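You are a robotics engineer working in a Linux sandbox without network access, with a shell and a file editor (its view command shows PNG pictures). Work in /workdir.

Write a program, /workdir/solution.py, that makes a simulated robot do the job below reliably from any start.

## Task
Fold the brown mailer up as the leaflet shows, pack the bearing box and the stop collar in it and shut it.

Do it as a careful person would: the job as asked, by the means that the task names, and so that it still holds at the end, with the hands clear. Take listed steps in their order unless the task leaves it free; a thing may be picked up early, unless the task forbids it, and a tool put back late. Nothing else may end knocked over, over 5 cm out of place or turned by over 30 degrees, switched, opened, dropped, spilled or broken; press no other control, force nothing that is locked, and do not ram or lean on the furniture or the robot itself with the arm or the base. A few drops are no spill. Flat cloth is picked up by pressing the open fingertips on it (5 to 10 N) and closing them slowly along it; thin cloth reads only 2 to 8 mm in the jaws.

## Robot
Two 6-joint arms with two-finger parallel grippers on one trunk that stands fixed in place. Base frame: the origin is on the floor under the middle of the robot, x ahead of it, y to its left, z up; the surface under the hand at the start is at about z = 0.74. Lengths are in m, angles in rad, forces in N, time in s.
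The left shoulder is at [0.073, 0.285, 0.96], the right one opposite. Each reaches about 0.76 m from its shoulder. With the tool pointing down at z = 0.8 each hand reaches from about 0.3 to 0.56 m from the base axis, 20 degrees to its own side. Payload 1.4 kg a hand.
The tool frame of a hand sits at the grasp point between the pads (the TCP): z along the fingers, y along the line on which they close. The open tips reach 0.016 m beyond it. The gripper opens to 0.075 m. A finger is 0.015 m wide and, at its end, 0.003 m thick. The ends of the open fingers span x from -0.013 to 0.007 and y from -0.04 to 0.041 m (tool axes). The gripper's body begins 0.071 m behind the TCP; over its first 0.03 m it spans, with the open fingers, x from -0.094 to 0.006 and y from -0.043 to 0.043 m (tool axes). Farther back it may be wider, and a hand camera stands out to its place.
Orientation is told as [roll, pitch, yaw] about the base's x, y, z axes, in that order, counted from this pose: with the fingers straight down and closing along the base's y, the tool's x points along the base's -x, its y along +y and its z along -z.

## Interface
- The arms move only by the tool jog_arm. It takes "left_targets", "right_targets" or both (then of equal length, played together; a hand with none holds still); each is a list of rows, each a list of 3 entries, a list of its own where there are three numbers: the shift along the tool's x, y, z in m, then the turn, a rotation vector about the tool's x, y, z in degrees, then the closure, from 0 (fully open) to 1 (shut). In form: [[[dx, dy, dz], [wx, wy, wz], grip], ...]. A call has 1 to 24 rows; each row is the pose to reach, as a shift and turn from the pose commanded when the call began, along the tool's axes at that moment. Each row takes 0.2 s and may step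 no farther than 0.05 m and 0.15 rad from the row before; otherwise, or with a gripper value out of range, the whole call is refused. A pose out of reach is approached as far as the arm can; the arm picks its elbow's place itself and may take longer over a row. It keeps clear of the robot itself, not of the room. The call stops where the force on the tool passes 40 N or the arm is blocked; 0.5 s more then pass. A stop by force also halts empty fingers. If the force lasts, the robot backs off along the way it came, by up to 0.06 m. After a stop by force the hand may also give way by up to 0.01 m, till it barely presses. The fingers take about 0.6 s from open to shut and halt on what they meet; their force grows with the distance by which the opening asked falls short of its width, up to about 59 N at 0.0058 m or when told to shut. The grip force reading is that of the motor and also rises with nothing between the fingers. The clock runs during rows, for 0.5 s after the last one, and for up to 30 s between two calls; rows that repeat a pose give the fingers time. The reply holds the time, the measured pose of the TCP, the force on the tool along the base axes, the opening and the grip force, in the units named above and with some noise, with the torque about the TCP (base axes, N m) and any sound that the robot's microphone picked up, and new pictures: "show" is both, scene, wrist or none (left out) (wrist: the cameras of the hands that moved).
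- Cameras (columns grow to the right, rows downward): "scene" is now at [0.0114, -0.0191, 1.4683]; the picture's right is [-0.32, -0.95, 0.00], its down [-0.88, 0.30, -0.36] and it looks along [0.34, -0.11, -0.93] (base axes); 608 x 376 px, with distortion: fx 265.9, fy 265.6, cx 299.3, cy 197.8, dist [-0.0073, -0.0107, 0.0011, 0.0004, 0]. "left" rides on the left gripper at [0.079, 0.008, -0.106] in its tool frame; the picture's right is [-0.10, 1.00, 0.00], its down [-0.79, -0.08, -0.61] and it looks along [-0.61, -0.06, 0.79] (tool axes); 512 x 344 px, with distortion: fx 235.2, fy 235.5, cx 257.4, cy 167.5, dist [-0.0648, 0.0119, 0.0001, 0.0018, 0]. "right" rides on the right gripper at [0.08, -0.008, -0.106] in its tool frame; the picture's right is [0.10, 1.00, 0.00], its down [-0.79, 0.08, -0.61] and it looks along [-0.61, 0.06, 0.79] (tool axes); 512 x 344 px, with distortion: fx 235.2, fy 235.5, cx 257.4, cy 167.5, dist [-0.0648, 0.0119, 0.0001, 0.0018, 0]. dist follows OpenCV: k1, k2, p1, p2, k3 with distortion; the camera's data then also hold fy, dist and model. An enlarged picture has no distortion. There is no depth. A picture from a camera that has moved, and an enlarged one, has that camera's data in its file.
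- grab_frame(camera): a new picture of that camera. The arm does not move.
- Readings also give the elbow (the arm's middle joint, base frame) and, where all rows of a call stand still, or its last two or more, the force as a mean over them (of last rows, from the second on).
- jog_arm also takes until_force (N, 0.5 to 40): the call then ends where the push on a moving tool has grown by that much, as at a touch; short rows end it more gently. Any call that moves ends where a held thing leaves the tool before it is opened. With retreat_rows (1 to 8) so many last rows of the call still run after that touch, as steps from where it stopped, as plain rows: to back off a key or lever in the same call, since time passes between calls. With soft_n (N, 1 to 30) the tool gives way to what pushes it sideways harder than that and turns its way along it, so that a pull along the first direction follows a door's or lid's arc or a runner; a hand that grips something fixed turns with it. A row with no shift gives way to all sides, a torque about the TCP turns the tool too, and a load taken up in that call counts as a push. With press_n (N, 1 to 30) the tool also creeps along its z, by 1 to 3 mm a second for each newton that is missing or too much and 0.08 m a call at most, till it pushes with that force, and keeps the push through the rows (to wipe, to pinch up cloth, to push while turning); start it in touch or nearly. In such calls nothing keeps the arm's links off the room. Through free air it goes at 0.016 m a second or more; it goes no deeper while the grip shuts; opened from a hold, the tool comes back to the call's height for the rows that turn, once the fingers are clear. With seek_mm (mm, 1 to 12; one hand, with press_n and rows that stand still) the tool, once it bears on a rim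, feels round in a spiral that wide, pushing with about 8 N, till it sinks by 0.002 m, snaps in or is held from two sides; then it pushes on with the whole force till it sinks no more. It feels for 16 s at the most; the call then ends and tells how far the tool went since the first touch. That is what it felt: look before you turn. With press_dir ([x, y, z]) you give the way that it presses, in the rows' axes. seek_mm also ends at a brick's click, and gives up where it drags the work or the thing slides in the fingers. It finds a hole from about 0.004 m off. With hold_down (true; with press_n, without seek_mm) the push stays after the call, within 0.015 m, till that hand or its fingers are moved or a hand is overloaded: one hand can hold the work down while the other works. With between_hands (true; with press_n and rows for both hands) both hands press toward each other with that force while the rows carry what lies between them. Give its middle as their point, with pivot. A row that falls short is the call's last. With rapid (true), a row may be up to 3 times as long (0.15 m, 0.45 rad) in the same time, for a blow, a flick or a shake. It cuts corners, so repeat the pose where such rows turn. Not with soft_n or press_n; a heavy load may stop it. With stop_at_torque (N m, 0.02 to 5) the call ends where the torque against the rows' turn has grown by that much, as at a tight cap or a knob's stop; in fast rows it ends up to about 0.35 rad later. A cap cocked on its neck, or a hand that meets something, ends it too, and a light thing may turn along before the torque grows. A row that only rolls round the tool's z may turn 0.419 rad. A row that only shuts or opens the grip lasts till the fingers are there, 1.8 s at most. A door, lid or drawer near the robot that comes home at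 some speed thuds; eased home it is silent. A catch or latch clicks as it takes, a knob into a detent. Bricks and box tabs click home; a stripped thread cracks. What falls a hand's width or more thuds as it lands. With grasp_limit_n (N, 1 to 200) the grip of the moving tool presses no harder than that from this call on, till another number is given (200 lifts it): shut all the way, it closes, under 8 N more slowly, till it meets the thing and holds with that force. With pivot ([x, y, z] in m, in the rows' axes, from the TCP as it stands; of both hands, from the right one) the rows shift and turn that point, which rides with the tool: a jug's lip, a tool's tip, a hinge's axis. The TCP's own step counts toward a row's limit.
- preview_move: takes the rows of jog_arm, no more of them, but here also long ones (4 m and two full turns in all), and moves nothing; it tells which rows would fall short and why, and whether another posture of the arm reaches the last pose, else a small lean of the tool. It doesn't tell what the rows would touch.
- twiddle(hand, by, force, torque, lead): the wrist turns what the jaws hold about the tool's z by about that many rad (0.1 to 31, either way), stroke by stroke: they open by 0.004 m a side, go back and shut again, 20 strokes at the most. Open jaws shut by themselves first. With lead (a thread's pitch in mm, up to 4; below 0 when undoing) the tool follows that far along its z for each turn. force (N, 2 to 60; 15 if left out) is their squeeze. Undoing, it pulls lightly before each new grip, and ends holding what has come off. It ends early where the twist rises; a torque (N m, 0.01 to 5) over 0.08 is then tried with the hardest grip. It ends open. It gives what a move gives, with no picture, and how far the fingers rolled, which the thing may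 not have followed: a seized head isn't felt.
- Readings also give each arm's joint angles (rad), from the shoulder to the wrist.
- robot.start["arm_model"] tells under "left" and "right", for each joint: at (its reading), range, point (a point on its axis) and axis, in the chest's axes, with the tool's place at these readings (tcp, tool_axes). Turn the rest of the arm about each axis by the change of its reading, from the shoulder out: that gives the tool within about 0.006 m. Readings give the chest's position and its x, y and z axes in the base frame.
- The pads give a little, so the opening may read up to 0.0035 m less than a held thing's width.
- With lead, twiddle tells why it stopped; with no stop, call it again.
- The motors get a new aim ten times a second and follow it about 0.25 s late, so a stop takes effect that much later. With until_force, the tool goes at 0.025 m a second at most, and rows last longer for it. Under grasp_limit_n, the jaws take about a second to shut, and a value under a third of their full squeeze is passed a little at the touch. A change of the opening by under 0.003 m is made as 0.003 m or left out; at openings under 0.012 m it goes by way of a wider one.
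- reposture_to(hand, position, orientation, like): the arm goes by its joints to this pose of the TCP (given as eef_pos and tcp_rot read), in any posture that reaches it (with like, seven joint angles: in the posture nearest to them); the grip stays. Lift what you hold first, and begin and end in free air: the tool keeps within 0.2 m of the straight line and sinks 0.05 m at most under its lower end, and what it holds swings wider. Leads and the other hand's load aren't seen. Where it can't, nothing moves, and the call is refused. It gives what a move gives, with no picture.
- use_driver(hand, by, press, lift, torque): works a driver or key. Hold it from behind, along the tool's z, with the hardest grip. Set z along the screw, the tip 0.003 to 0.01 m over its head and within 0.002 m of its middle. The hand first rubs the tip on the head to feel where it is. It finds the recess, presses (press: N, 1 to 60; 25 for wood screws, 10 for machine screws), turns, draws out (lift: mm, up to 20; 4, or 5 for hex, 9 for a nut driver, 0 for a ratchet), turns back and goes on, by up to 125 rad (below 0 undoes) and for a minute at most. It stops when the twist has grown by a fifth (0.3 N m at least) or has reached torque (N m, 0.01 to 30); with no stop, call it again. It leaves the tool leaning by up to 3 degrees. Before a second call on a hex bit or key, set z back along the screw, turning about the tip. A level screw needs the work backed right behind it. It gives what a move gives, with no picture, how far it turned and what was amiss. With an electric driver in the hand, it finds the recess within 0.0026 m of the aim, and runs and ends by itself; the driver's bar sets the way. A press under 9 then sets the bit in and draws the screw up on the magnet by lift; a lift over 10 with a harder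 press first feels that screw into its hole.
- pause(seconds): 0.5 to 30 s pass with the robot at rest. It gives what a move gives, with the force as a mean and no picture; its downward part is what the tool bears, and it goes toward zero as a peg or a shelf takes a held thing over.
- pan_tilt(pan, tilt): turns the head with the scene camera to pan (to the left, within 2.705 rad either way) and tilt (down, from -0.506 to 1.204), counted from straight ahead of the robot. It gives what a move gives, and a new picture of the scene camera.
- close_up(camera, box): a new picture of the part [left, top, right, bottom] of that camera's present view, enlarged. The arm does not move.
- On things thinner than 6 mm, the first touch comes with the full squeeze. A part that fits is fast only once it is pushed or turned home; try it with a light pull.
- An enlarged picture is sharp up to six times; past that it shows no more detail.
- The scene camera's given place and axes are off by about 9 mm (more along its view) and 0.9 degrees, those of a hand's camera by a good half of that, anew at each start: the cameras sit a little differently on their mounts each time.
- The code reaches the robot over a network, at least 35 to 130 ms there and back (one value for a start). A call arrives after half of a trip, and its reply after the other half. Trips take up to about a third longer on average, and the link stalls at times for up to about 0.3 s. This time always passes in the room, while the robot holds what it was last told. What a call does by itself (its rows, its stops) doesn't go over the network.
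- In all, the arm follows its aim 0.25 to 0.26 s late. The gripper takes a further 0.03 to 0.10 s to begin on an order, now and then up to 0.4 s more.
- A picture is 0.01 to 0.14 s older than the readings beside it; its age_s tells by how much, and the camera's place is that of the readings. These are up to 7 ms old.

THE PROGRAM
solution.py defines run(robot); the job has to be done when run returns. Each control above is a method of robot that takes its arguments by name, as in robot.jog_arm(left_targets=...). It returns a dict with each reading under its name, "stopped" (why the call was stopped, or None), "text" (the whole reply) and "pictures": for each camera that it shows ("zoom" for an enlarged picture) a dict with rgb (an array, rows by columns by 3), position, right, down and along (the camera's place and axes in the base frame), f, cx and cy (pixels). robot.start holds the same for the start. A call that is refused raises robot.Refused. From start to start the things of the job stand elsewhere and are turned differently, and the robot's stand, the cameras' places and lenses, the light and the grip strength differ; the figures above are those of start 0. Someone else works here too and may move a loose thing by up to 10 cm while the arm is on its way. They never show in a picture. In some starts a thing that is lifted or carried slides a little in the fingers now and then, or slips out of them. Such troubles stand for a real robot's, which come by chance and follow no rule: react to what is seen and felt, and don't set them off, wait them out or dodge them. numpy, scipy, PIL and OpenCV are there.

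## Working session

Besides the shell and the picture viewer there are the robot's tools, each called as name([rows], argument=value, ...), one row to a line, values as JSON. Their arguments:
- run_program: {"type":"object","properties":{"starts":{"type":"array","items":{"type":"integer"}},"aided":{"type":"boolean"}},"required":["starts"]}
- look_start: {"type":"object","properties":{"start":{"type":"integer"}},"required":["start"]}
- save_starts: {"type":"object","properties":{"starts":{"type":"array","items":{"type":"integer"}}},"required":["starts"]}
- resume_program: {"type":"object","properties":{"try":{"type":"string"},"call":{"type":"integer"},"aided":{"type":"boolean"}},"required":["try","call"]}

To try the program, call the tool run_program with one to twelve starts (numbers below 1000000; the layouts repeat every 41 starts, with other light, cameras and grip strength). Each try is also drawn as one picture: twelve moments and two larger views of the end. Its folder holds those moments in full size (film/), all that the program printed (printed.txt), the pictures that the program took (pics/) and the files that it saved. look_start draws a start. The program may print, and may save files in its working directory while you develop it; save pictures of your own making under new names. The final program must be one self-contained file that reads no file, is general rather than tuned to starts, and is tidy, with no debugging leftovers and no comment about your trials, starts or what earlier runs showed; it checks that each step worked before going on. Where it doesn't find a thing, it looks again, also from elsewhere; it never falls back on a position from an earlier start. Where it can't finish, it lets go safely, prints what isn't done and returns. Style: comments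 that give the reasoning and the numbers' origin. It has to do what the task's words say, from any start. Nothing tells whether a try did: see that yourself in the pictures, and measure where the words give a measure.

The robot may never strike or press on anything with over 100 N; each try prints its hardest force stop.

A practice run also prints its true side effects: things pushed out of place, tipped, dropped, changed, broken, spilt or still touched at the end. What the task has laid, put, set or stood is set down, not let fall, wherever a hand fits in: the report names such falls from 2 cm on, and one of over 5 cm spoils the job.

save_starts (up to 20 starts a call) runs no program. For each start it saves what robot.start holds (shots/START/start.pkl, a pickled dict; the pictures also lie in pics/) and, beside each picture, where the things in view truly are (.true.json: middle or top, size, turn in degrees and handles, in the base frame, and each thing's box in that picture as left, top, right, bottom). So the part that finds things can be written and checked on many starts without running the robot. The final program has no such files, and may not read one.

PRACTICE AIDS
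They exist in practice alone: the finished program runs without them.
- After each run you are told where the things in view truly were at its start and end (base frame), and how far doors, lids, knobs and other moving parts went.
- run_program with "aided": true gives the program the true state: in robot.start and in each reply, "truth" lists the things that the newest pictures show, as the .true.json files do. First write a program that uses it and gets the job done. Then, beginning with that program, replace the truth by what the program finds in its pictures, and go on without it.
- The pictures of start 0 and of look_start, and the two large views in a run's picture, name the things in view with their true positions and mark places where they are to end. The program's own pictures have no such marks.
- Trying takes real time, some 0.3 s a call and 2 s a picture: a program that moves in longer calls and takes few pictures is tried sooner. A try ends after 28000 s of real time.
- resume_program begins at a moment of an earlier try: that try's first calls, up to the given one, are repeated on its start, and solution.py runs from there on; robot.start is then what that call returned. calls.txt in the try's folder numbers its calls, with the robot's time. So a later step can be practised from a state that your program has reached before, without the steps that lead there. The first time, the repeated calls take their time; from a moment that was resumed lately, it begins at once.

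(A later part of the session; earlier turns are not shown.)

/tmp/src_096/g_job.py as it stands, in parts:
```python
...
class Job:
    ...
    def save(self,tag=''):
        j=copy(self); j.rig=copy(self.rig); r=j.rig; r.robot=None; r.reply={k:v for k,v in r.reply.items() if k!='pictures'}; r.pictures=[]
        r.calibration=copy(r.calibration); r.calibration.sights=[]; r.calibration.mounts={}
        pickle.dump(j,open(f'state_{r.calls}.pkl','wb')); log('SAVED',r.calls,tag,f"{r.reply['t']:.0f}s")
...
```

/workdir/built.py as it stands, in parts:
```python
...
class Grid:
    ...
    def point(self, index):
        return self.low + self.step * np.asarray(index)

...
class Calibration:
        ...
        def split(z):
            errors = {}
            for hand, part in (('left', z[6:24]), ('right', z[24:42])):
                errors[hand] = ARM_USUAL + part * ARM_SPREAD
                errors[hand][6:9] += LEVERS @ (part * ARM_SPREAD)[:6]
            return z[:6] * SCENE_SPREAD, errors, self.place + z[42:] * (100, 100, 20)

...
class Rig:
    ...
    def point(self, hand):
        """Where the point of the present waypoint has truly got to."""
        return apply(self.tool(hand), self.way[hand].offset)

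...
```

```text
truly, at the end (base frame, m): brown mailer middle [0.374, -0.062, 0.741], turned -101.0 degrees; brown mailer right wall top middle [0.357, -0.151, 0.805], turned to 87.6 degrees (shut 90.0, open 0.0); brown mailer left wall top middle [0.391, 0.026, 0.805], turned to 86.7 degrees (shut 90.0, open 0.0); brown mailer left front ear middle [0.36, 0.032, 0.772], turned to 89.5 degrees (shut 90.0, open 0.0); brown mailer right outer wall middle [0.356, -0.154, 0.773], turned to 89.6 degrees (shut 90.0, open 0.0); brown mailer left outer wall middle [0.392, 0.029, 0.773], turned to 89.6 degrees (shut 90.0, open 0.0); brown mailer right inner wall middle [0.358, -0.147, 0.774], turned to 91.8 degrees (shut 90.0, open 0.0); brown mailer right lid wing middle [0.359, -0.143, 0.779], turned to 91.2 degrees (shut 90.0, open 0.0); brown mailer left inner wall middle [0.39, 0.022, 0.774], turned to 92.6 degrees (shut 90.0, open 0.0); brown mailer right front ear middle [0.326, -0.145, 0.772], turned to 89.5 degrees (shut 90.0, open 0.0); brown mailer left lid wing middle [0.39, 0.018, 0.779], turned to 91.0 degrees (shut 90.0, open 0.0); brown mailer lid middle [0.374, -0.062, 0.802], turned to 91.2 degrees (shut 90.0, open 0.0); brown mailer front wall middle [0.318, -0.052, 0.773], turned to 89.2 degrees (shut 90.0, open 0.0); brown mailer tuck flap middle [0.321, -0.052, 0.772], turned to 88.4 degrees (shut 90.0, open 0.0); brown mailer back wall middle [0.429, -0.073, 0.773], turned to 91.2 degrees (shut 90.0, open 0.0)
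truly, parts that move: brown mailer left front ear turns from 90 (shut) to 0 (open) degrees: -0 at the start, -72.3 to 153.6 on the way, 89.5 at the end; brown mailer right front ear turns from 90 (shut) to 0 (open) degrees: -0 at the start, -72.3 to 164.4 on the way, 89.5 at the end; brown mailer left inner wall turns from 90 (shut) to 0 (open) degrees: 0 at the start, 0 to 110.2 on the way, 92.6 at the end; brown mailer left wall top turns from 90 (shut) to 0 (open) degrees: 0 at the start, -0.3 to 98 on the way, 86.7 at the end; brown mailer right outer wall turns from 90 (shut) to 0 (open) degrees: -0 at the start, -2.6 to 90.4 on the way, 89.6 at the end; brown mailer left outer wall turns from 90 (shut) to 0 (open) degrees: -0 at the start, -2.8 to 90.4 on the way, 89.6 at the end; brown mailer right wall top turns from 90 (shut) to 0 (open) degrees: 0 at the start, -1.1 to 88.7 on the way, 87.6 at the end; brown mailer front wall turns from 90 (shut) to 0 (open) degrees: 0 at the start, 0 to 161.3 on the way, 89.2 at the end
The mailer is folded, packed and shut.

start 31: the program ran to its end; ended at 961 s after 522 calls; force stops 0; side effects: none; picture: runs/098_start31/film.png
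truly, at the start (base frame, m): brown mailer middle [0.511, -0.079, 0.741], turned 158.0 degrees; bearing box middle [0.536, 0.281, 0.749], turned -1.0 degrees; brown mailer inside top [0.509, -0.083, 0.743], turned 158.0 degrees; stop collar middle [0.53, -0.385, 0.748], turned 80.0 degrees; brown mailer right inner wall middle [0.331, -0.006, 0.741], turned to 0.0 degrees (shut 90.0, open 0.0); brown mailer right wall top middle [0.363, -0.019, 0.741], turned to 0.0 degrees (shut 90.0, open 0.0); brown mailer right front ear middle [0.437, 0.045, 0.741], turned to -0.0 degrees (shut 90.0, open 0.0); brown mailer right lid wing middle [0.347, -0.201, 0.741], turned to 0.0 degrees (shut 90.0, open 0.0); brown mailer right back ear middle [0.372, -0.116, 0.741], turned to 0.0 degrees (shut 90.0, open 0.0); brown mailer right outer wall middle [0.395, -0.032, 0.741], turned to -0.0 degrees (shut 90.0, open 0.0); brown mailer lid middle [0.445, -0.241, 0.741], turned to -0.0 degrees (shut 90.0, open 0.0); brown mailer back wall middle [0.478, -0.161, 0.741], turned to -0.0 degrees (shut 90.0, open 0.0); brown mailer tuck flap middle [0.414, -0.317, 0.741], turned to -0.0 degrees (shut 90.0, open 0.0); brown mailer front wall middle [0.544, 0.002, 0.741], turned to 0.0 degrees (shut 90.0, open 0.0); brown mailer left lid wing middle [0.542, -0.281, 0.741], turned to 0.0 degrees (shut 90.0, open 0.0); brown mailer left back ear middle [0.585, -0.203, 0.741], turned to 0.0 degrees (shut 90.0, open 0.0)
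truly, at the end (base frame, m): brown mailer middle [0.403, -0.003, 0.741], turned -90.0 degrees; bearing box middle [0.396, 0.017, 0.752], turned 0.0 degrees; brown mailer right wall top middle [0.402, -0.093, 0.805], turned to 89.8 degrees (shut 90.0, open 0.0); brown mailer left wall top middle [0.403, 0.087, 0.805], turned to 88.1 degrees (shut 90.0, open 0.0); brown mailer right front ear middle [0.37, -0.093, 0.772], turned to 89.5 degrees (shut 90.0, open 0.0); brown mailer right outer wall middle [0.402, -0.097, 0.773], turned to 89.6 degrees (shut 90.0, open 0.0); brown mailer left front ear middle [0.371, 0.087, 0.772], turned to 89.5 degrees (shut 90.0, open 0.0); brown mailer left outer wall middle [0.403, 0.09, 0.773], turned to 89.6 degrees (shut 90.0, open 0.0); brown mailer right lid wing middle [0.403, -0.085, 0.779], turned to 90.3 degrees (shut 90.0, open 0.0); brown mailer right inner wall middle [0.402, -0.089, 0.774], turned to 89.6 degrees (shut 90.0, open 0.0); brown mailer left inner wall middle [0.403, 0.083, 0.774], turned to 91.2 degrees (shut 90.0, open 0.0); brown mailer left lid wing middle [0.404, 0.078, 0.779], turned to 93.1 degrees (shut 90.0, open 0.0); brown mailer lid middle [0.403, -0.003, 0.802], turned to 91.2 degrees (shut 90.0, open 0.0); brown mailer front wall middle [0.346, -0.003, 0.773], turned to 89.2 degrees (shut 90.0, open 0.0); brown mailer tuck flap middle [0.349, -0.003, 0.772], turned to 88.4 degrees (shut 90.0, open 0.0); brown mailer back wall middle [0.458, -0.003, 0.773], turned to 91.2 degrees (shut 90.0, open 0.0)
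truly, parts that move: brown mailer right inner wall turns from 90 (shut) to 0 (open) degrees: 0 at the start, 0 to 104.2 on the way, 89.6 at the end; brown mailer right wall top turns from 90 (shut) to 0 (open) degrees: 0 at the start, -1.2 to 97.9 on the way, 89.8 at the end; brown mailer right front ear turns from 90 (shut) to 0 (open) degrees: -0 at the start, -71.5 to 163.3 on the way, 89.5 at the end; brown mailer right lid wing turns from 90 (shut) to 0 (open) degrees: 0 at the start, 0 to 169.6 on the way, 90.3 at the end; brown mailer right back ear turns from 90 (shut) to 0 (open) degrees: 0 at the start, -78.8 to 163 on the way, 89.5 at the end; brown mailer right outer wall turns from 90 (shut) to 0 (open) degrees: -0 at the start, -2.1 to 90.4 on the way, 89.6 at the end; brown mailer lid turns from 90 (shut) to 0 (open) degrees: -0 at the start, -62.9 to 91.2 on the way, 91.2 at the end; brown mailer back wall turns from 90 (shut) to 0 (open) degrees: -0 at the start, -0 to 162.5 on the way, 91.2 at the end
The mailer is folded, packed and shut.

start 32: the program ran to its end; ended at 958 s after 524 calls; force stops 0; side effects: none; picture: runs/098_start32/film.png
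truly, at the start (base frame, m): brown mailer middle [0.396, -0.175, 0.741], turned -9.0 degrees; bearing box middle [0.418, 0.279, 0.749], turned 157.0 degrees; brown mailer inside top [0.397, -0.171, 0.743], turned -9.0 degrees; stop collar middle [0.466, -0.381, 0.748], turned 29.0 degrees; brown mailer front wall middle [0.382, -0.261, 0.741], turned to 0.0 degrees (shut 90.0, open 0.0); brown mailer left front ear middle [0.269, -0.242, 0.741], turned to -0.0 degrees (shut 90.0, open 0.0); brown mailer right front ear middle [0.496, -0.278, 0.741], turned to -0.0 degrees (shut 90.0, open 0.0); brown mailer left outer wall middle [0.273, -0.155, 0.741], turned to -0.0 degrees (shut 90.0, open 0.0); brown mailer left wall top middle [0.238, -0.149, 0.741], turned to -0.0 degrees (shut 90.0, open 0.0); brown mailer left inner wall middle [0.205, -0.144, 0.741], turned to -0.0 degrees (shut 90.0, open 0.0); brown mailer right outer wall middle [0.52, -0.194, 0.741], turned to -0.0 degrees (shut 90.0, open 0.0); brown mailer back wall middle [0.41, -0.088, 0.741], turned to -0.0 degrees (shut 90.0, open 0.0); brown mailer right wall top middle [0.554, -0.2, 0.741], turned to 0.0 degrees (shut 90.0, open 0.0); brown mailer left back ear middle [0.296, -0.071, 0.741], turned to 0.0 degrees (shut 90.0, open 0.0); brown mailer right inner wall middle [0.588, -0.205, 0.741], turned to 0.0 degrees (shut 90.0, open 0.0); brown mailer right back ear middle [0.523, -0.107, 0.741], turned to 0.0 degrees (shut 90.0, open 0.0)
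truly, at the end (base frame, m): brown mailer middle [0.378, -0.043, 0.741], turned -95.0 degrees; bearing box middle [0.373, -0.021, 0.752], turned 176.0 degrees; brown mailer right wall top middle [0.371, -0.133, 0.805], turned to 87.8 degrees (shut 90.0, open 0.0); brown mailer left wall top middle [0.385, 0.047, 0.805], turned to 88.5 degrees (shut 90.0, open 0.0); brown mailer right outer wall middle [0.37, -0.137, 0.773], turned to 89.6 degrees (shut 90.0, open 0.0); brown mailer right front ear middle [0.339, -0.131, 0.772], turned to 89.5 degrees (shut 90.0, open 0.0); brown mailer right inner wall middle [0.371, -0.129, 0.774], turned to 91.6 degrees (shut 90.0, open 0.0); brown mailer right lid wing middle [0.372, -0.125, 0.779], turned to 90.6 degrees (shut 90.0, open 0.0); brown mailer left front ear middle [0.353, 0.049, 0.772], turned to 89.5 degrees (shut 90.0, open 0.0); brown mailer left outer wall middle [0.385, 0.05, 0.773], turned to 89.6 degrees (shut 90.0, open 0.0); brown mailer left lid wing middle [0.385, 0.038, 0.779], turned to 89.8 degrees (shut 90.0, open 0.0); brown mailer left inner wall middle [0.385, 0.043, 0.774], turned to 90.9 degrees (shut 90.0, open 0.0); brown mailer lid middle [0.378, -0.043, 0.802], turned to 91.2 degrees (shut 90.0, open 0.0); brown mailer front wall middle [0.321, -0.039, 0.773], turned to 89.2 degrees (shut 90.0, open 0.0); brown mailer tuck flap middle [0.324, -0.039, 0.772], turned to 88.4 degrees (shut 90.0, open 0.0); brown mailer back wall middle [0.434, -0.048, 0.773], turned to 91.2 degrees (shut 90.0, open 0.0)
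truly, parts that move: brown mailer front wall turns from 90 (shut) to 0 (open) degrees: 0 at the start, 0 to 159 on the way, 89.2 at the end; brown mailer left front ear turns from 90 (shut) to 0 (open) degrees: -0 at the start, -69.2 to 159.9 on the way, 89.5 at the end; brown mailer right front ear turns from 90 (shut) to 0 (open) degrees: -0 at the start, -69.2 to 159.3 on the way, 89.5 at the end; brown mailer left outer wall turns from 90 (shut) to 0 (open) degrees: -0 at the start, -1.4 to 90.4 on the way, 89.6 at the end; brown mailer left wall top turns from 90 (shut) to 0 (open) degrees: -0 at the start, -0.5 to 97.9 on the way, 88.5 at the end; brown mailer left inner wall turns from 90 (shut) to 0 (open) degrees: -0 at the start, -0 to 106.1 on the way, 90.9 at the end; brown mailer right outer wall turns from 90 (shut) to 0 (open) degrees: -0 at the start, -1.6 to 90.4 on the way, 89.6 at the end; brown mailer back wall turns from 90 (shut) to 0 (open) degrees: -0 at the start, -0 to 162.3 on the way, 91.2 at the end
The mailer is folded, packed and shut.

start 33: the program ran to its end; ended at 997 s after 528 calls; force stops 0; side effects: none; picture: runs/098_start33/film.png
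truly, at the start (base frame, m): brown mailer middle [0.292, 0.033, 0.741], turned -96.0 degrees; bearing box middle [0.412, 0.278, 0.749], turned -153.0 degrees; brown mailer inside top [0.296, 0.033, 0.743], turned -96.0 degrees; stop collar middle [0.484, -0.221, 0.748], turned -177.0 degrees; brown mailer left inner wall middle [0.312, 0.227, 0.741], turned to 0.0 degrees (shut 90.0, open 0.0); brown mailer right inner wall middle [0.272, -0.16, 0.741], turned to 0.0 degrees (shut 90.0, open 0.0); brown mailer left wall top middle [0.308, 0.192, 0.741], turned to 0.0 degrees (shut 90.0, open 0.0); brown mailer right wall top middle [0.276, -0.126, 0.741], turned to 0.0 degrees (shut 90.0, open 0.0)
truly, at the end (base frame, m): brown mailer middle [0.375, 0.057, 0.741], turned -83.0 degrees; brown mailer left wall top middle [0.365, 0.147, 0.805], turned to 87.6 degrees (shut 90.0, open 0.0); brown mailer right wall top middle [0.386, -0.032, 0.805], turned to 87.2 degrees (shut 90.0, open 0.0); brown mailer right front ear middle [0.354, -0.036, 0.772], turned to 89.5 degrees (shut 90.0, open 0.0); brown mailer left outer wall middle [0.364, 0.15, 0.773], turned to 89.6 degrees (shut 90.0, open 0.0); brown mailer right outer wall middle [0.386, -0.036, 0.773], turned to 89.6 degrees (shut 90.0, open 0.0); brown mailer left front ear middle [0.333, 0.143, 0.772], turned to 89.5 degrees (shut 90.0, open 0.0); brown mailer left inner wall middle [0.365, 0.143, 0.774], turned to 91.7 degrees (shut 90.0, open 0.0); brown mailer left lid wing middle [0.367, 0.139, 0.779], turned to 90.4 degrees (shut 90.0, open 0.0); brown mailer right inner wall middle [0.386, -0.028, 0.774], turned to 92.1 degrees (shut 90.0, open 0.0); brown mailer right lid wing middle [0.386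, -0.023, 0.779], turned to 92.9 degrees (shut 90.0, open 0.0); brown mailer lid middle [0.376, 0.057, 0.802], turned to 91.2 degrees (shut 90.0, open 0.0); brown mailer front wall middle [0.319, 0.051, 0.773], turned to 89.2 degrees (shut 90.0, open 0.0); brown mailer tuck flap middle [0.322, 0.051, 0.772], turned to 88.4 degrees (shut 90.0, open 0.0); brown mailer back wall middle [0.431, 0.064, 0.773], turned to 91.2 degrees (shut 90.0, open 0.0)
truly, parts that move: brown mailer left inner wall turns from 90 (shut) to 0 (open) degrees: 0 at the start, -0.1 to 110.6 on the way, 91.7 at the end; brown mailer right inner wall turns from 90 (shut) to 0 (open) degrees: 0 at the start, 0 to 110.2 on the way, 92.1 at the end; brown mailer left wall top turns from 90 (shut) to 0 (open) degrees: 0 at the start, -3 to 98 on the way, 87.6 at the end; brown mailer right wall top turns from 90 (shut) to 0 (open) degrees: 0 at the start, -1 to 97.8 on the way, 87.2 at the end; brown mailer back wall turns from 90 (shut) to 0 (open) degrees: -0 at the start, -0 to 162.5 on the way, 91.2 at the end; brown mailer front wall turns from 90 (shut) to 0 (open) degrees: 0 at the start, 0 to 162.9 on the way, 89.2 at the end; brown mailer left outer wall turns from 90 (shut) to 0 (open) degrees: -0 at the start, -2.2 to 90.4 on the way, 89.6 at the end; brown mailer left back ear turns from 90 (shut) to 0 (open) degrees: 0 at the start, -78.8 to 162 on the way, 89.5 at the end
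The mailer is folded, packed and shut.

start 34: the program ran to its end; ended at 947 s after 517 calls; force stops 0; side effects: none; picture: runs/098_start34/film.png
truly, at the start (base frame, m): brown mailer middle [0.462, 0.05, 0.741], turned 150.0 degrees; bearing box middle [0.489, 0.263, 0.749], turned -138.0 degrees; brown mailer inside top [0.46, 0.046, 0.743], turned 150.0 degrees; stop collar middle [0.401, -0.27, 0.748], turned -180.0 degrees; brown mailer tuck flap middle [0.334, -0.174, 0.741], turned to -0.0 degrees (shut 90.0, open 0.0); brown mailer right front ear middle [0.405, 0.182, 0.741], turned to -0.0 degrees (shut 90.0, open 0.0); brown mailer right inner wall middle [0.293, 0.146, 0.741], turned to -0.0 degrees (shut 90.0, open 0.0); brown mailer left lid wing middle [0.467, -0.154, 0.741], turned to 0.0 degrees (shut 90.0, open 0.0); brown mailer lid middle [0.375, -0.102, 0.741], turned to -0.0 degrees (shut 90.0, open 0.0); brown mailer right wall top middle [0.323, 0.129, 0.741], turned to -0.0 degrees (shut 90.0, open 0.0)
truly, at the end (base frame, m): brown mailer middle [0.425, -0.002, 0.741], turned -91.0 degrees; bearing box middle [0.416, 0.02, 0.752], turned 179.0 degrees; brown mailer left wall top middle [0.426, 0.089, 0.805], turned to 87.0 degrees (shut 90.0, open 0.0); brown mailer right wall top middle [0.424, -0.092, 0.805], turned to 87.4 degrees (shut 90.0, open 0.0); brown mailer left front ear middle [0.394, 0.089, 0.772], turned to 89.5 degrees (shut 90.0, open 0.0); brown mailer right front ear middle [0.392, -0.091, 0.772], turned to 89.5 degrees (shut 90.0, open 0.0); brown mailer left outer wall middle [0.426, 0.092, 0.773], turned to 89.6 degrees (shut 90.0, open 0.0); brown mailer right outer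 wall middle [0.424, -0.095, 0.773], turned to 89.6 degrees (shut 90.0, open 0.0); brown mailer left inner wall middle [0.426, 0.085, 0.774], turned to 92.3 degrees (shut 90.0, open 0.0); brown mailer left lid wing middle [0.427, 0.08, 0.779], turned to 90.3 degrees (shut 90.0, open 0.0); brown mailer right inner wall middle [0.424, -0.088, 0.774], turned to 91.9 degrees (shut 90.0, open 0.0); brown mailer right lid wing middle [0.425, -0.083, 0.779], turned to 91.1 degrees (shut 90.0, open 0.0); brown mailer lid middle [0.425, -0.002, 0.802], turned to 91.2 degrees (shut 90.0, open 0.0); brown mailer front wall middle [0.368, -0.001, 0.773], turned to 89.2 degrees (shut 90.0, open 0.0); brown mailer tuck flap middle [0.371, -0.001, 0.772], turned to 88.4 degrees (shut 90.0, open 0.0); brown mailer back wall middle [0.481, -0.002, 0.773], turned to 91.2 degrees (shut 90.0, open 0.0)
truly, parts that move: brown mailer tuck flap turns from 90 (shut) to 0 (open) degrees: -0 at the start, -7.3 to 120.2 on the way, 88.4 at the end; brown mailer right front ear turns from 90 (shut) to 0 (open) degrees: -0 at the start, -73.5 to 160.7 on the way, 89.5 at the end; brown mailer right inner wall turns from 90 (shut) to 0 (open) degrees: -0 at the start, -0.2 to 110.7 on the way, 91.9 at the end; brown mailer left lid wing turns from 90 (shut) to 0 (open) degrees: 0 at the start, 0 to 168.1 on the way, 90.3 at the end; brown mailer lid turns from 90 (shut) to 0 (open) degrees: -0 at the start, -61.7 to 91.2 on the way, 91.2 at the end; brown mailer right wall top turns from 90 (shut) to 0 (open) degrees: -0 at the start, -0.3 to 98 on the way, 87.4 at the end; brown mailer right back ear turns from 90 (shut) to 0 (open) degrees: 0 at the start, -77.7 to 168.8 on the way, 89.5 at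 the end; brown mailer right lid wing turns from 90 (shut) to 0 (open) degrees: 0 at the start, -0.2 to 168.1 on the way, 91.1 at the end
The mailer is folded, packed and shut.

start 35: the program ran to its end; ended at 1007 s after 525 calls; force stops 0; side effects: none; picture: runs/098_start35/film.png
truly, at the start (base frame, m): brown mailer middle [0.323, 0.045, 0.741], turned -101.0 degrees; bearing box middle [0.497, 0.296, 0.749], turned -36.0 degrees; brown mailer inside top [0.327, 0.044, 0.743], turned -101.0 degrees; stop collar middle [0.466, -0.38, 0.748], turned -125.0 degrees; brown mailer left outer wall middle [0.346, 0.167, 0.741], turned to -0.0 degrees (shut 90.0, open 0.0); brown mailer left front ear middle [0.259, 0.174, 0.741], turned to -0.0 degrees (shut 90.0, open 0.0); brown mailer left wall top middle [0.353, 0.202, 0.741], turned to 0.0 degrees (shut 90.0, open 0.0); brown mailer front wall middle [0.237, 0.061, 0.741], turned to 0.0 degrees (shut 90.0, open 0.0); brown mailer left inner wall middle [0.359, 0.235, 0.741], turned to 0.0 degrees (shut 90.0, open 0.0); brown mailer left back ear middle [0.43, 0.141, 0.741], turned to 0.0 degrees (shut 90.0, open 0.0); brown mailer back wall middle [0.409, 0.028, 0.741], turned to -0.0 degrees (shut 90.0, open 0.0); brown mailer left lid wing middle [0.514, 0.115, 0.741], turned to 0.0 degrees (shut 90.0, open 0.0); brown mailer right front ear middle [0.216, -0.052, 0.741], turned to -0.0 degrees (shut 90.0, open 0.0); brown mailer right outer wall middle [0.299, -0.078, 0.741], turned to -0.0 degrees (shut 90.0, open 0.0); brown mailer lid middle [0.494, 0.012, 0.741], turned to -0.0 degrees (shut 90.0, open 0.0); brown mailer right back ear middle [0.386, -0.085, 0.741],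 turned to 0.0 degrees (shut 90.0, open 0.0)
truly, at the end (base frame, m): brown mailer middle [0.386, -0.026, 0.741], turned -92.0 degrees; bearing box middle [0.381, -0.003, 0.752], turned -2.0 degrees; brown mailer right wall top middle [0.382, -0.116, 0.805], turned to 88.7 degrees (shut 90.0, open 0.0); brown mailer left wall top middle [0.39, 0.064, 0.805], turned to 87.6 degrees (shut 90.0, open 0.0); brown mailer right outer wall middle [0.382, -0.119, 0.773], turned to 89.6 degrees (shut 90.0, open 0.0); brown mailer right front ear middle [0.35, -0.115, 0.772], turned to 89.5 degrees (shut 90.0, open 0.0); brown mailer left front ear middle [0.358, 0.065, 0.772], turned to 89.5 degrees (shut 90.0, open 0.0); brown mailer left outer wall middle [0.39, 0.068, 0.773], turned to 89.6 degrees (shut 90.0, open 0.0); brown mailer right inner wall middle [0.382, -0.112, 0.774], turned to 90.7 degrees (shut 90.0, open 0.0); brown mailer right lid wing middle [0.383, -0.108, 0.779], turned to 90.3 degrees (shut 90.0, open 0.0); brown mailer left inner wall middle [0.389, 0.06, 0.774], turned to 91.7 degrees (shut 90.0, open 0.0); brown mailer left lid wing middle [0.39, 0.055, 0.779], turned to 91.9 degrees (shut 90.0, open 0.0); brown mailer lid middle [0.386, -0.026, 0.802], turned to 91.2 degrees (shut 90.0, open 0.0); brown mailer front wall middle [0.329, -0.023, 0.773], turned to 89.2 degrees (shut 90.0, open 0.0); brown mailer tuck flap middle [0.332, -0.024, 0.772], turned to 88.4 degrees (shut 90.0, open 0.0); brown mailer back wall middle [0.442, -0.028, 0.773], turned to 91.2 degrees (shut 90.0, open 0.0)
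truly, parts that move: brown mailer left outer wall turns from 90 (shut) to 0 (open) degrees: -0 at the start, -2 to 90.4 on the way, 89.6 at the end; brown mailer left front ear turns from 90 (shut) to 0 (open) degrees: -0 at the start, -73.4 to 164.2 on the way, 89.5 at the end; brown mailer left wall top turns from 90 (shut) to 0 (open) degrees: 0 at the start, -2.2 to 97.9 on the way, 87.6 at the end; brown mailer front wall turns from 90 (shut) to 0 (open) degrees: 0 at the start, -0.1 to 162 on the way, 89.2 at the end; brown mailer left inner wall turns from 90 (shut) to 0 (open) degrees: 0 at the start, 0 to 106.3 on the way, 91.7 at the end; brown mailer left back ear turns from 90 (shut) to 0 (open) degrees: 0 at the start, -78.5 to 167.2 on the way, 89.5 at the end; brown mailer back wall turns from 90 (shut) to 0 (open) degrees: -0 at the start, -0.1 to 162.4 on the way, 91.2 at the end; brown mailer left lid wing turns from 90 (shut) to 0 (open) degrees: 0 at the start, 0 to 170.5 on the way, 91.9 at the end
The mailer is folded, packed and shut.

start 36: the program ran to its end; ended at 975 s after 523 calls; force stops 0; side effects: none; picture: runs/098_start36/film.png
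truly, at the start (base frame, m): brown mailer middle [0.359, -0.077, 0.741], turned -29.0 degrees; bearing box middle [0.347, 0.205, 0.749], turned 10.0 degrees; brown mailer inside top [0.361, -0.074, 0.743], turned -29.0 degrees; stop collar middle [0.419, -0.317, 0.748], turned 13.0 degrees; brown mailer left back ear middle [0.301, 0.054, 0.741], turned to 0.0 degrees (shut 90.0, open 0.0); brown mailer left outer wall middle [0.25, -0.016, 0.741], turned to -0.0 degrees (shut 90.0, open 0.0); brown mailer left wall top middle [0.22, 0.001, 0.741], turned to -0.0 degrees (shut 90.0, open 0.0); brown mailer left inner wall middle [0.19, 0.018, 0.741], turned to -0.0 degrees (shut 90.0, open 0.0); brown mailer left lid wing middle [0.353, 0.127, 0.741], turned to 0.0 degrees (shut 90.0, open 0.0); brown mailer back wall middle [0.402, 0.0, 0.741], turned to -0.0 degrees (shut 90.0, open 0.0); brown mailer front wall middle [0.316, -0.154, 0.741], turned to 0.0 degrees (shut 90.0, open 0.0); brown mailer left front ear middle [0.216, -0.097, 0.741], turned to -0.0 degrees (shut 90.0, open 0.0); brown mailer right front ear middle [0.417, -0.209, 0.741], turned to -0.0 degrees (shut 90.0, open 0.0); brown mailer lid middle [0.444, 0.075, 0.741], turned to -0.0 degrees (shut 90.0, open 0.0); brown mailer right outer wall middle [0.468, -0.138, 0.741], turned to -0.0 degrees (shut 90.0, open 0.0); brown mailer right wall top middle [0.499, -0.155, 0.741], turned to 0.0 degrees (shut 90.0, open 0.0)
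truly, at the end (base frame, m): brown mailer middle [0.38, 0.0, 0.741], turned -87.0 degrees; bearing box middle [0.377, 0.024, 0.752], turned 93.0 degrees; stop collar middle [0.379, -0.043, 0.751], turned 107.0 degrees; brown mailer right wall top middle [0.385, -0.09, 0.805], turned to 87.6 degrees (shut 90.0, open 0.0); brown mailer left wall top middle [0.375, 0.09, 0.805], turned to 87.1 degrees (shut 90.0, open 0.0); brown mailer right front ear middle [0.353, -0.092, 0.772], turned to 89.5 degrees (shut 90.0, open 0.0); brown mailer right outer wall middle [0.385, -0.093, 0.773], turned to 89.6 degrees (shut 90.0, open 0.0); brown mailer left outer wall middle [0.375, 0.094, 0.773], turned to 89.6 degrees (shut 90.0, open 0.0); brown mailer left front ear middle [0.343, 0.088, 0.772], turned to 89.5 degrees (shut 90.0, open 0.0); brown mailer right inner wall middle [0.384, -0.086, 0.774], turned to 91.7 degrees (shut 90.0, open 0.0); brown mailer right lid wing middle [0.385, -0.081, 0.779], turned to 90.9 degrees (shut 90.0, open 0.0); brown mailer left lid wing middle [0.376, 0.082, 0.779], turned to 89.8 degrees (shut 90.0, open 0.0); brown mailer left inner wall middle [0.375, 0.086, 0.774], turned to 92.3 degrees (shut 90.0, open 0.0); brown mailer right back ear middle [0.415, -0.088, 0.771], turned to 89.5 degrees (shut 90.0, open 0.0); brown mailer lid middle [0.38, 0.0, 0.802], turned to 91.2 degrees (shut 90.0, open 0.0); brown mailer front wall middle [0.323, -0.003, 0.773], turned to 89.2 degrees (shut 90.0, open 0.0)
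truly, parts that move: brown mailer left back ear turns from 90 (shut) to 0 (open) degrees: 0 at the start, -78.1 to 164.6 on the way, 89.5 at the end; brown mailer left outer wall turns from 90 (shut) to 0 (open) degrees: -0 at the start, -1.9 to 90.4 on the way, 89.6 at the end; brown mailer left wall top turns from 90 (shut) to 0 (open) degrees: -0 at the start, -1.1 to 97.9 on the way, 87.1 at the end; brown mailer left inner wall turns from 90 (shut) to 0 (open) degrees: -0 at the start, -0 to 110 on the way, 92.3 at the end; brown mailer left lid wing turns from 90 (shut) to 0 (open) degrees: 0 at the start, 0 to 168.4 on the way, 89.8 at the end; brown mailer back wall turns from 90 (shut) to 0 (open) degrees: -0 at the start, -0 to 162.2 on the way, 91.2 at the end; brown mailer front wall turns from 90 (shut) to 0 (open) degrees: 0 at the start, 0 to 161.1 on the way, 89.2 at the end; brown mailer left front ear turns from 90 (shut) to 0 (open) degrees: -0 at the start, -72.6 to 163.5 on the way, 89.5 at the end
The mailer is folded, packed and shut.

start 37: the program ran to its end; ended at 999 s after 526 calls; force stops 0; side effects: none; picture: runs/098_start37/film.png
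truly, at the start (base frame, m): brown mailer middle [0.353, 0.098, 0.741], turned 45.0 degrees; bearing box middle [0.411, 0.361, 0.749], turned -100.0 degrees; brown mailer inside top [0.35, 0.1, 0.743], turned 45.0 degrees; stop collar middle [0.41, -0.249, 0.748], turned -49.0 degrees; brown mailer left wall top middle [0.24, -0.016, 0.741], turned to 0.0 degrees (shut 90.0, open 0.0); brown mailer left inner wall middle [0.216, -0.04, 0.741], turned to 0.0 degrees (shut 90.0, open 0.0); brown mailer left outer wall middle [0.265, 0.009, 0.741], turned to -0.0 degrees (shut 90.0, open 0.0); brown mailer left front ear middle [0.333, -0.045, 0.741], turned to -0.0 degrees (shut 90.0, open 0.0); brown mailer right lid wing middle [0.303, 0.296, 0.741], turned to 0.0 degrees (shut 90.0, open 0.0); brown mailer right back ear middle [0.372, 0.24, 0.741], turned to 0.0 degrees (shut 90.0, open 0.0); brown mailer lid middle [0.229, 0.221, 0.741], turned to -0.0 degrees (shut 90.0, open 0.0); brown mailer back wall middle [0.29, 0.16, 0.741], turned to -0.0 degrees (shut 90.0, open 0.0); brown mailer left back ear middle [0.21, 0.077, 0.741], turned to 0.0 degrees (shut 90.0, open 0.0); brown mailer right outer wall middle [0.441, 0.186, 0.741], turned to -0.0 degrees (shut 90.0, open 0.0); brown mailer tuck flap middle [0.171, 0.279, 0.741], turned to -0.0 degrees (shut 90.0, open 0.0); brown mailer right wall top middle [0.466, 0.211, 0.741], turned to 0.0 degrees (shut 90.0, open 0.0)
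truly, at the end (base frame, m): brown mailer middle [0.372, 0.002, 0.741], turned -94.0 degrees; brown mailer left wall top middle [0.379, 0.092, 0.805], turned to 88.7 degrees (shut 90.0, open 0.0); brown mailer right wall top middle [0.366, -0.088, 0.805], turned to 87.2 degrees (shut 90.0, open 0.0); brown mailer left front ear middle [0.347, 0.094, 0.772], turned to 89.5 degrees (shut 90.0, open 0.0); brown mailer left outer wall middle [0.379, 0.095, 0.773], turned to 89.6 degrees (shut 90.0, open 0.0); brown mailer right outer wall middle [0.365, -0.092, 0.773], turned to 89.6 degrees (shut 90.0, open 0.0); brown mailer left inner wall middle [0.379, 0.088, 0.774], turned to 90.7 degrees (shut 90.0, open 0.0); brown mailer left lid wing middle [0.379, 0.082, 0.779], turned to 92.2 degrees (shut 90.0, open 0.0); brown mailer right front ear middle [0.334, -0.086, 0.772], turned to 89.5 degrees (shut 90.0, open 0.0); brown mailer right inner wall middle [0.366, -0.085, 0.774], turned to 92.1 degrees (shut 90.0, open 0.0); brown mailer right lid wing middle [0.367, -0.079, 0.779], turned to 92.2 degrees (shut 90.0, open 0.0); brown mailer lid middle [0.373, 0.002, 0.802], turned to 91.2 degrees (shut 90.0, open 0.0); brown mailer front wall middle [0.316, 0.006, 0.773], turned to 89.2 degrees (shut 90.0, open 0.0); brown mailer tuck flap middle [0.319, 0.006, 0.772], turned to 88.4 degrees (shut 90.0, open 0.0); brown mailer back wall middle [0.428, -0.003, 0.773], turned to 91.2 degrees (shut 90.0, open 0.0)
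truly, parts that move: brown mailer left wall top turns from 90 (shut) to 0 (open) degrees: 0 at the start, -0.5 to 98 on the way, 88.7 at the end; brown mailer left inner wall turns from 90 (shut) to 0 (open) degrees: 0 at the start, -0.1 to 110.5 on the way, 90.7 at the end; brown mailer left outer wall turns from 90 (shut) to 0 (open) degrees: -0 at the start, -2.2 to 90.4 on the way, 89.6 at the end; brown mailer left front ear turns from 90 (shut) to 0 (open) degrees: -0 at the start, -73.4 to 159.3 on the way, 89.5 at the end; brown mailer right lid wing turns from 90 (shut) to 0 (open) degrees: 0 at the start, 0 to 170.8 on the way, 92.2 at the end; brown mailer right back ear turns from 90 (shut) to 0 (open) degrees: 0 at the start, -78.5 to 163.5 on the way, 89.5 at the end; brown mailer lid turns from 90 (shut) to 0 (open) degrees: -0 at the start, -60.6 to 91.2 on the way, 91.2 at the end; brown mailer back wall turns from 90 (shut) to 0 (open) degrees: -0 at the start, -0 to 162.4 on the way, 91.2 at the end
The mailer is folded, packed and shut.
```

```bash
cd /workdir; cp solution.py /tmp/solution_098.py; for k in 28 29 30 31 32 33 34 35 36 37; do echo "== $k"; cat runs/098_start$k/printed.txt | head -20; ls runs/098_start$k runs/098_start$k/film | tr '\n' ' '; echo; done | cut -c1-400
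```

```text
== 28
The mailer is folded, packed and shut.
runs/098_start28: calls.txt film film.png pics printed.txt solution.py  runs/098_start28/film: 00_0s.png 01_34s.png 02_78s.png 03_119s.png 04_172s.png 05_241s.png 06_299s.png 07_415s.png 08_574s.png 09_715s.png 10_839s.png 11_944s.png 
== 29
The mailer is folded, packed and shut.
runs/098_start29: calls.txt film film.png pics printed.txt solution.py  runs/098_start29/film: 00_0s.png 01_39s.png 02_83s.png 03_120s.png 04_175s.png 05_246s.png 06_308s.png 07_427s.png 08_589s.png 09_727s.png 10_852s.png 11_954s.png 
== 30
The mailer is folded, packed and shut.
runs/098_start30: calls.txt film film.png pics printed.txt solution.py  runs/098_start30/film: 00_0s.png 01_35s.png 02_80s.png 03_120s.png 04_173s.png 05_246s.png 06_306s.png 07_421s.png 08_583s.png 09_719s.png 10_842s.png 11_936s.png 
== 31
The mailer is folded, packed and shut.
runs/098_start31: calls.txt film film.png pics printed.txt solution.py  runs/098_start31/film: 00_0s.png 01_39s.png 02_80s.png 03_106s.png 04_152s.png 05_222s.png 06_315s.png 07_440s.png 08_604s.png 09_709s.png 10_830s.png 11_961s.png 
== 32
The mailer is folded, packed and shut.
runs/098_start32: calls.txt film film.png pics printed.txt solution.py  runs/098_start32/film: 00_0s.png 01_33s.png 02_76s.png 03_113s.png 04_163s.png 05_234s.png 06_325s.png 07_449s.png 08_620s.png 09_728s.png 10_854s.png 11_958s.png 
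== 33
The mailer is folded, packed and shut.
runs/098_start33: calls.txt film film.png pics printed.txt solution.py  runs/098_start33/film: 00_0s.png 01_40s.png 02_84s.png 03_123s.png 04_172s.png 05_241s.png 06_337s.png 07_464s.png 08_639s.png 09_750s.png 10_880s.png 11_997s.png 
== 34
The mailer is folded, packed and shut.
runs/098_start34: calls.txt film film.png pics printed.txt solution.py  runs/098_start34/film: 00_0s.png 01_38s.png 02_81s.png 03_119s.png 04_169s.png 05_238s.png 06_301s.png 07_419s.png 08_575s.png 09_709s.png 10_836s.png 11_947s.png 
== 35
The mailer is folded, packed and shut.
runs/098_start35: calls.txt film film.png pics printed.txt solution.py  runs/098_start35/film: 00_0s.png 01_41s.png 02_84s.png 03_123s.png 04_174s.png 05_247s.png 06_345s.png 07_477s.png 08_658s.png 09_773s.png 10_907s.png 11_1007s.png 
== 36
The mailer is folded, packed and shut.
runs/098_start36: calls.txt film film.png pics printed.txt solution.py  runs/098_start36/film: 00_0s.png 01_40s.png 02_85s.png 03_124s.png 04_175s.png 05_246s.png 06_310s.png 07_430s.png 08_588s.png 09_727s.png 10_854s.png 11_975s.png 
== 37
The mailer is folded, packed and shut.
runs/098_start37: calls.txt film film.png pics printed.txt solution.py  runs/098_start37/film: 00_0s.png 01_41s.png 02_86s.png 03_124s.png 04_182s.png 05_259s.png 06_325s.png 07_451s.png 08_621s.png 09_767s.png 10_899s.png 11_999s.png 
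```

View /workdir/runs/098_start30/film.png

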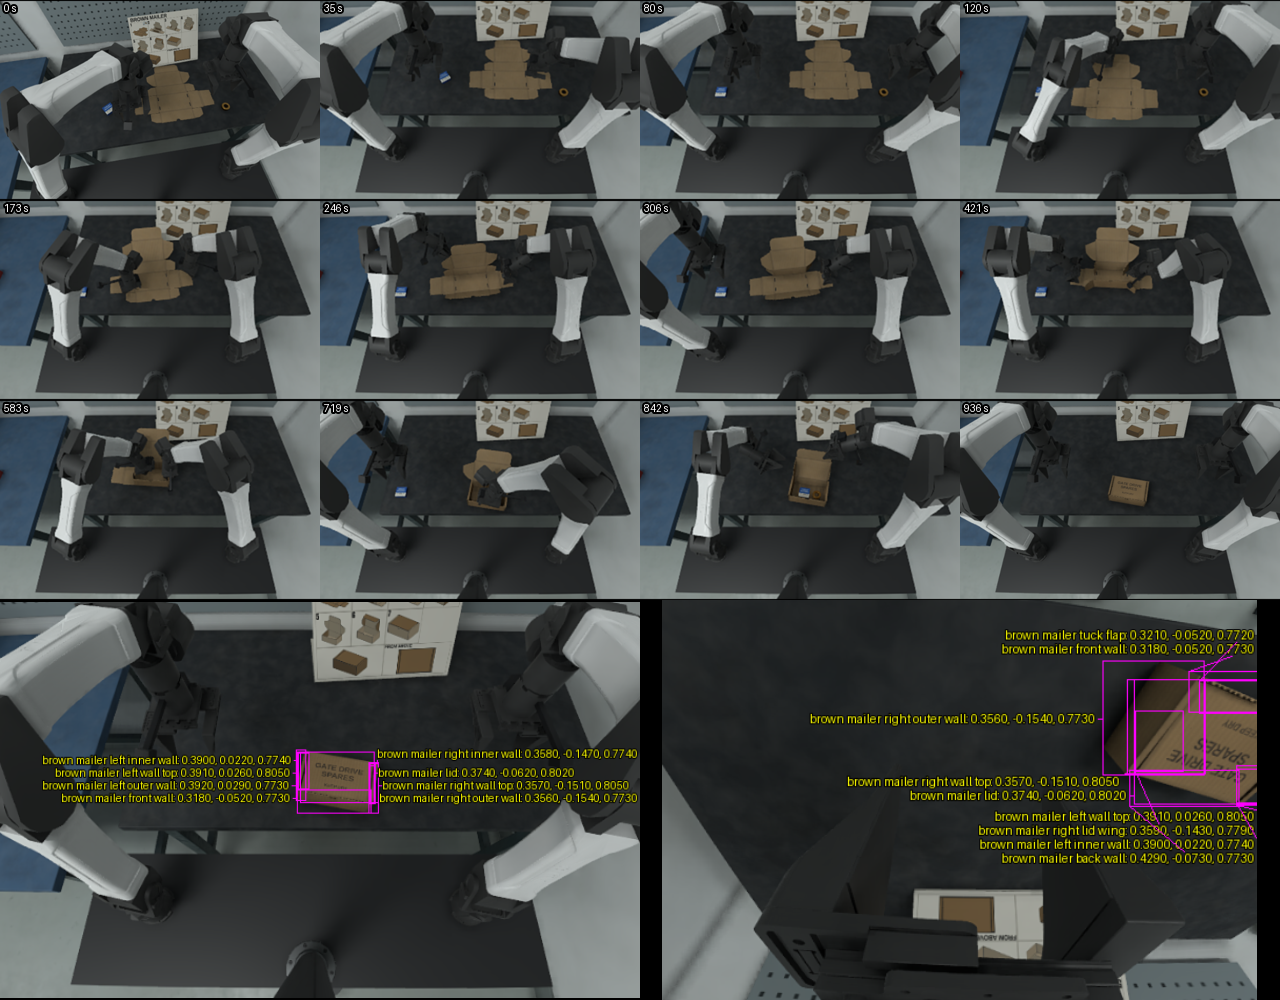

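```bash
cd /workdir; cat > /tmp/mont_end.py <<'E'
import sys, glob
from PIL import Image, ImageDraw
run=sys.argv[1]
ds=sorted(glob.glob(f'runs/{run}_start*'), key=lambda d:int(d.split('start')[1]))
tiles=[]
for d in ds:
    fs=sorted(glob.glob(d+'/film/*.png'))
    a=Image.open(fs[10]).convert('RGB'); b=Image.open(fs[11]).convert('RGB')
    W,H=a.size
    ca=a.crop((int(W*.33),int(H*.18),int(W*.68),int(H*.62))).resize((250,200),Image.LANCZOS)
    cb=b.crop((int(W*.12),int(H*.12),int(W*.9),int(H*.68))).resize((440,200),Image.LANCZOS)
    t=Image.new('RGB',(690,200)); t.paste(ca,(0,0)); t.paste(cb,(250,0))
    ImageDraw.Draw(t).text((3,3),d.split('_')[1],fill=(255,255,0))
    tiles.append(t)
n=(len(tiles)+1)//2
M=Image.new('RGB',(1384,202*n))
for i,t in enumerate(tiles): M.paste(t,((i%2)*694,(i//2)*202))
M=M.point(lambda v:min(255,int(255*(v/255)**0.75)))
M.save(f'/tmp/end_{run}.png'); print(W,H)
E
python /tmp/mont_end.py 098
```

```text
640 400
```

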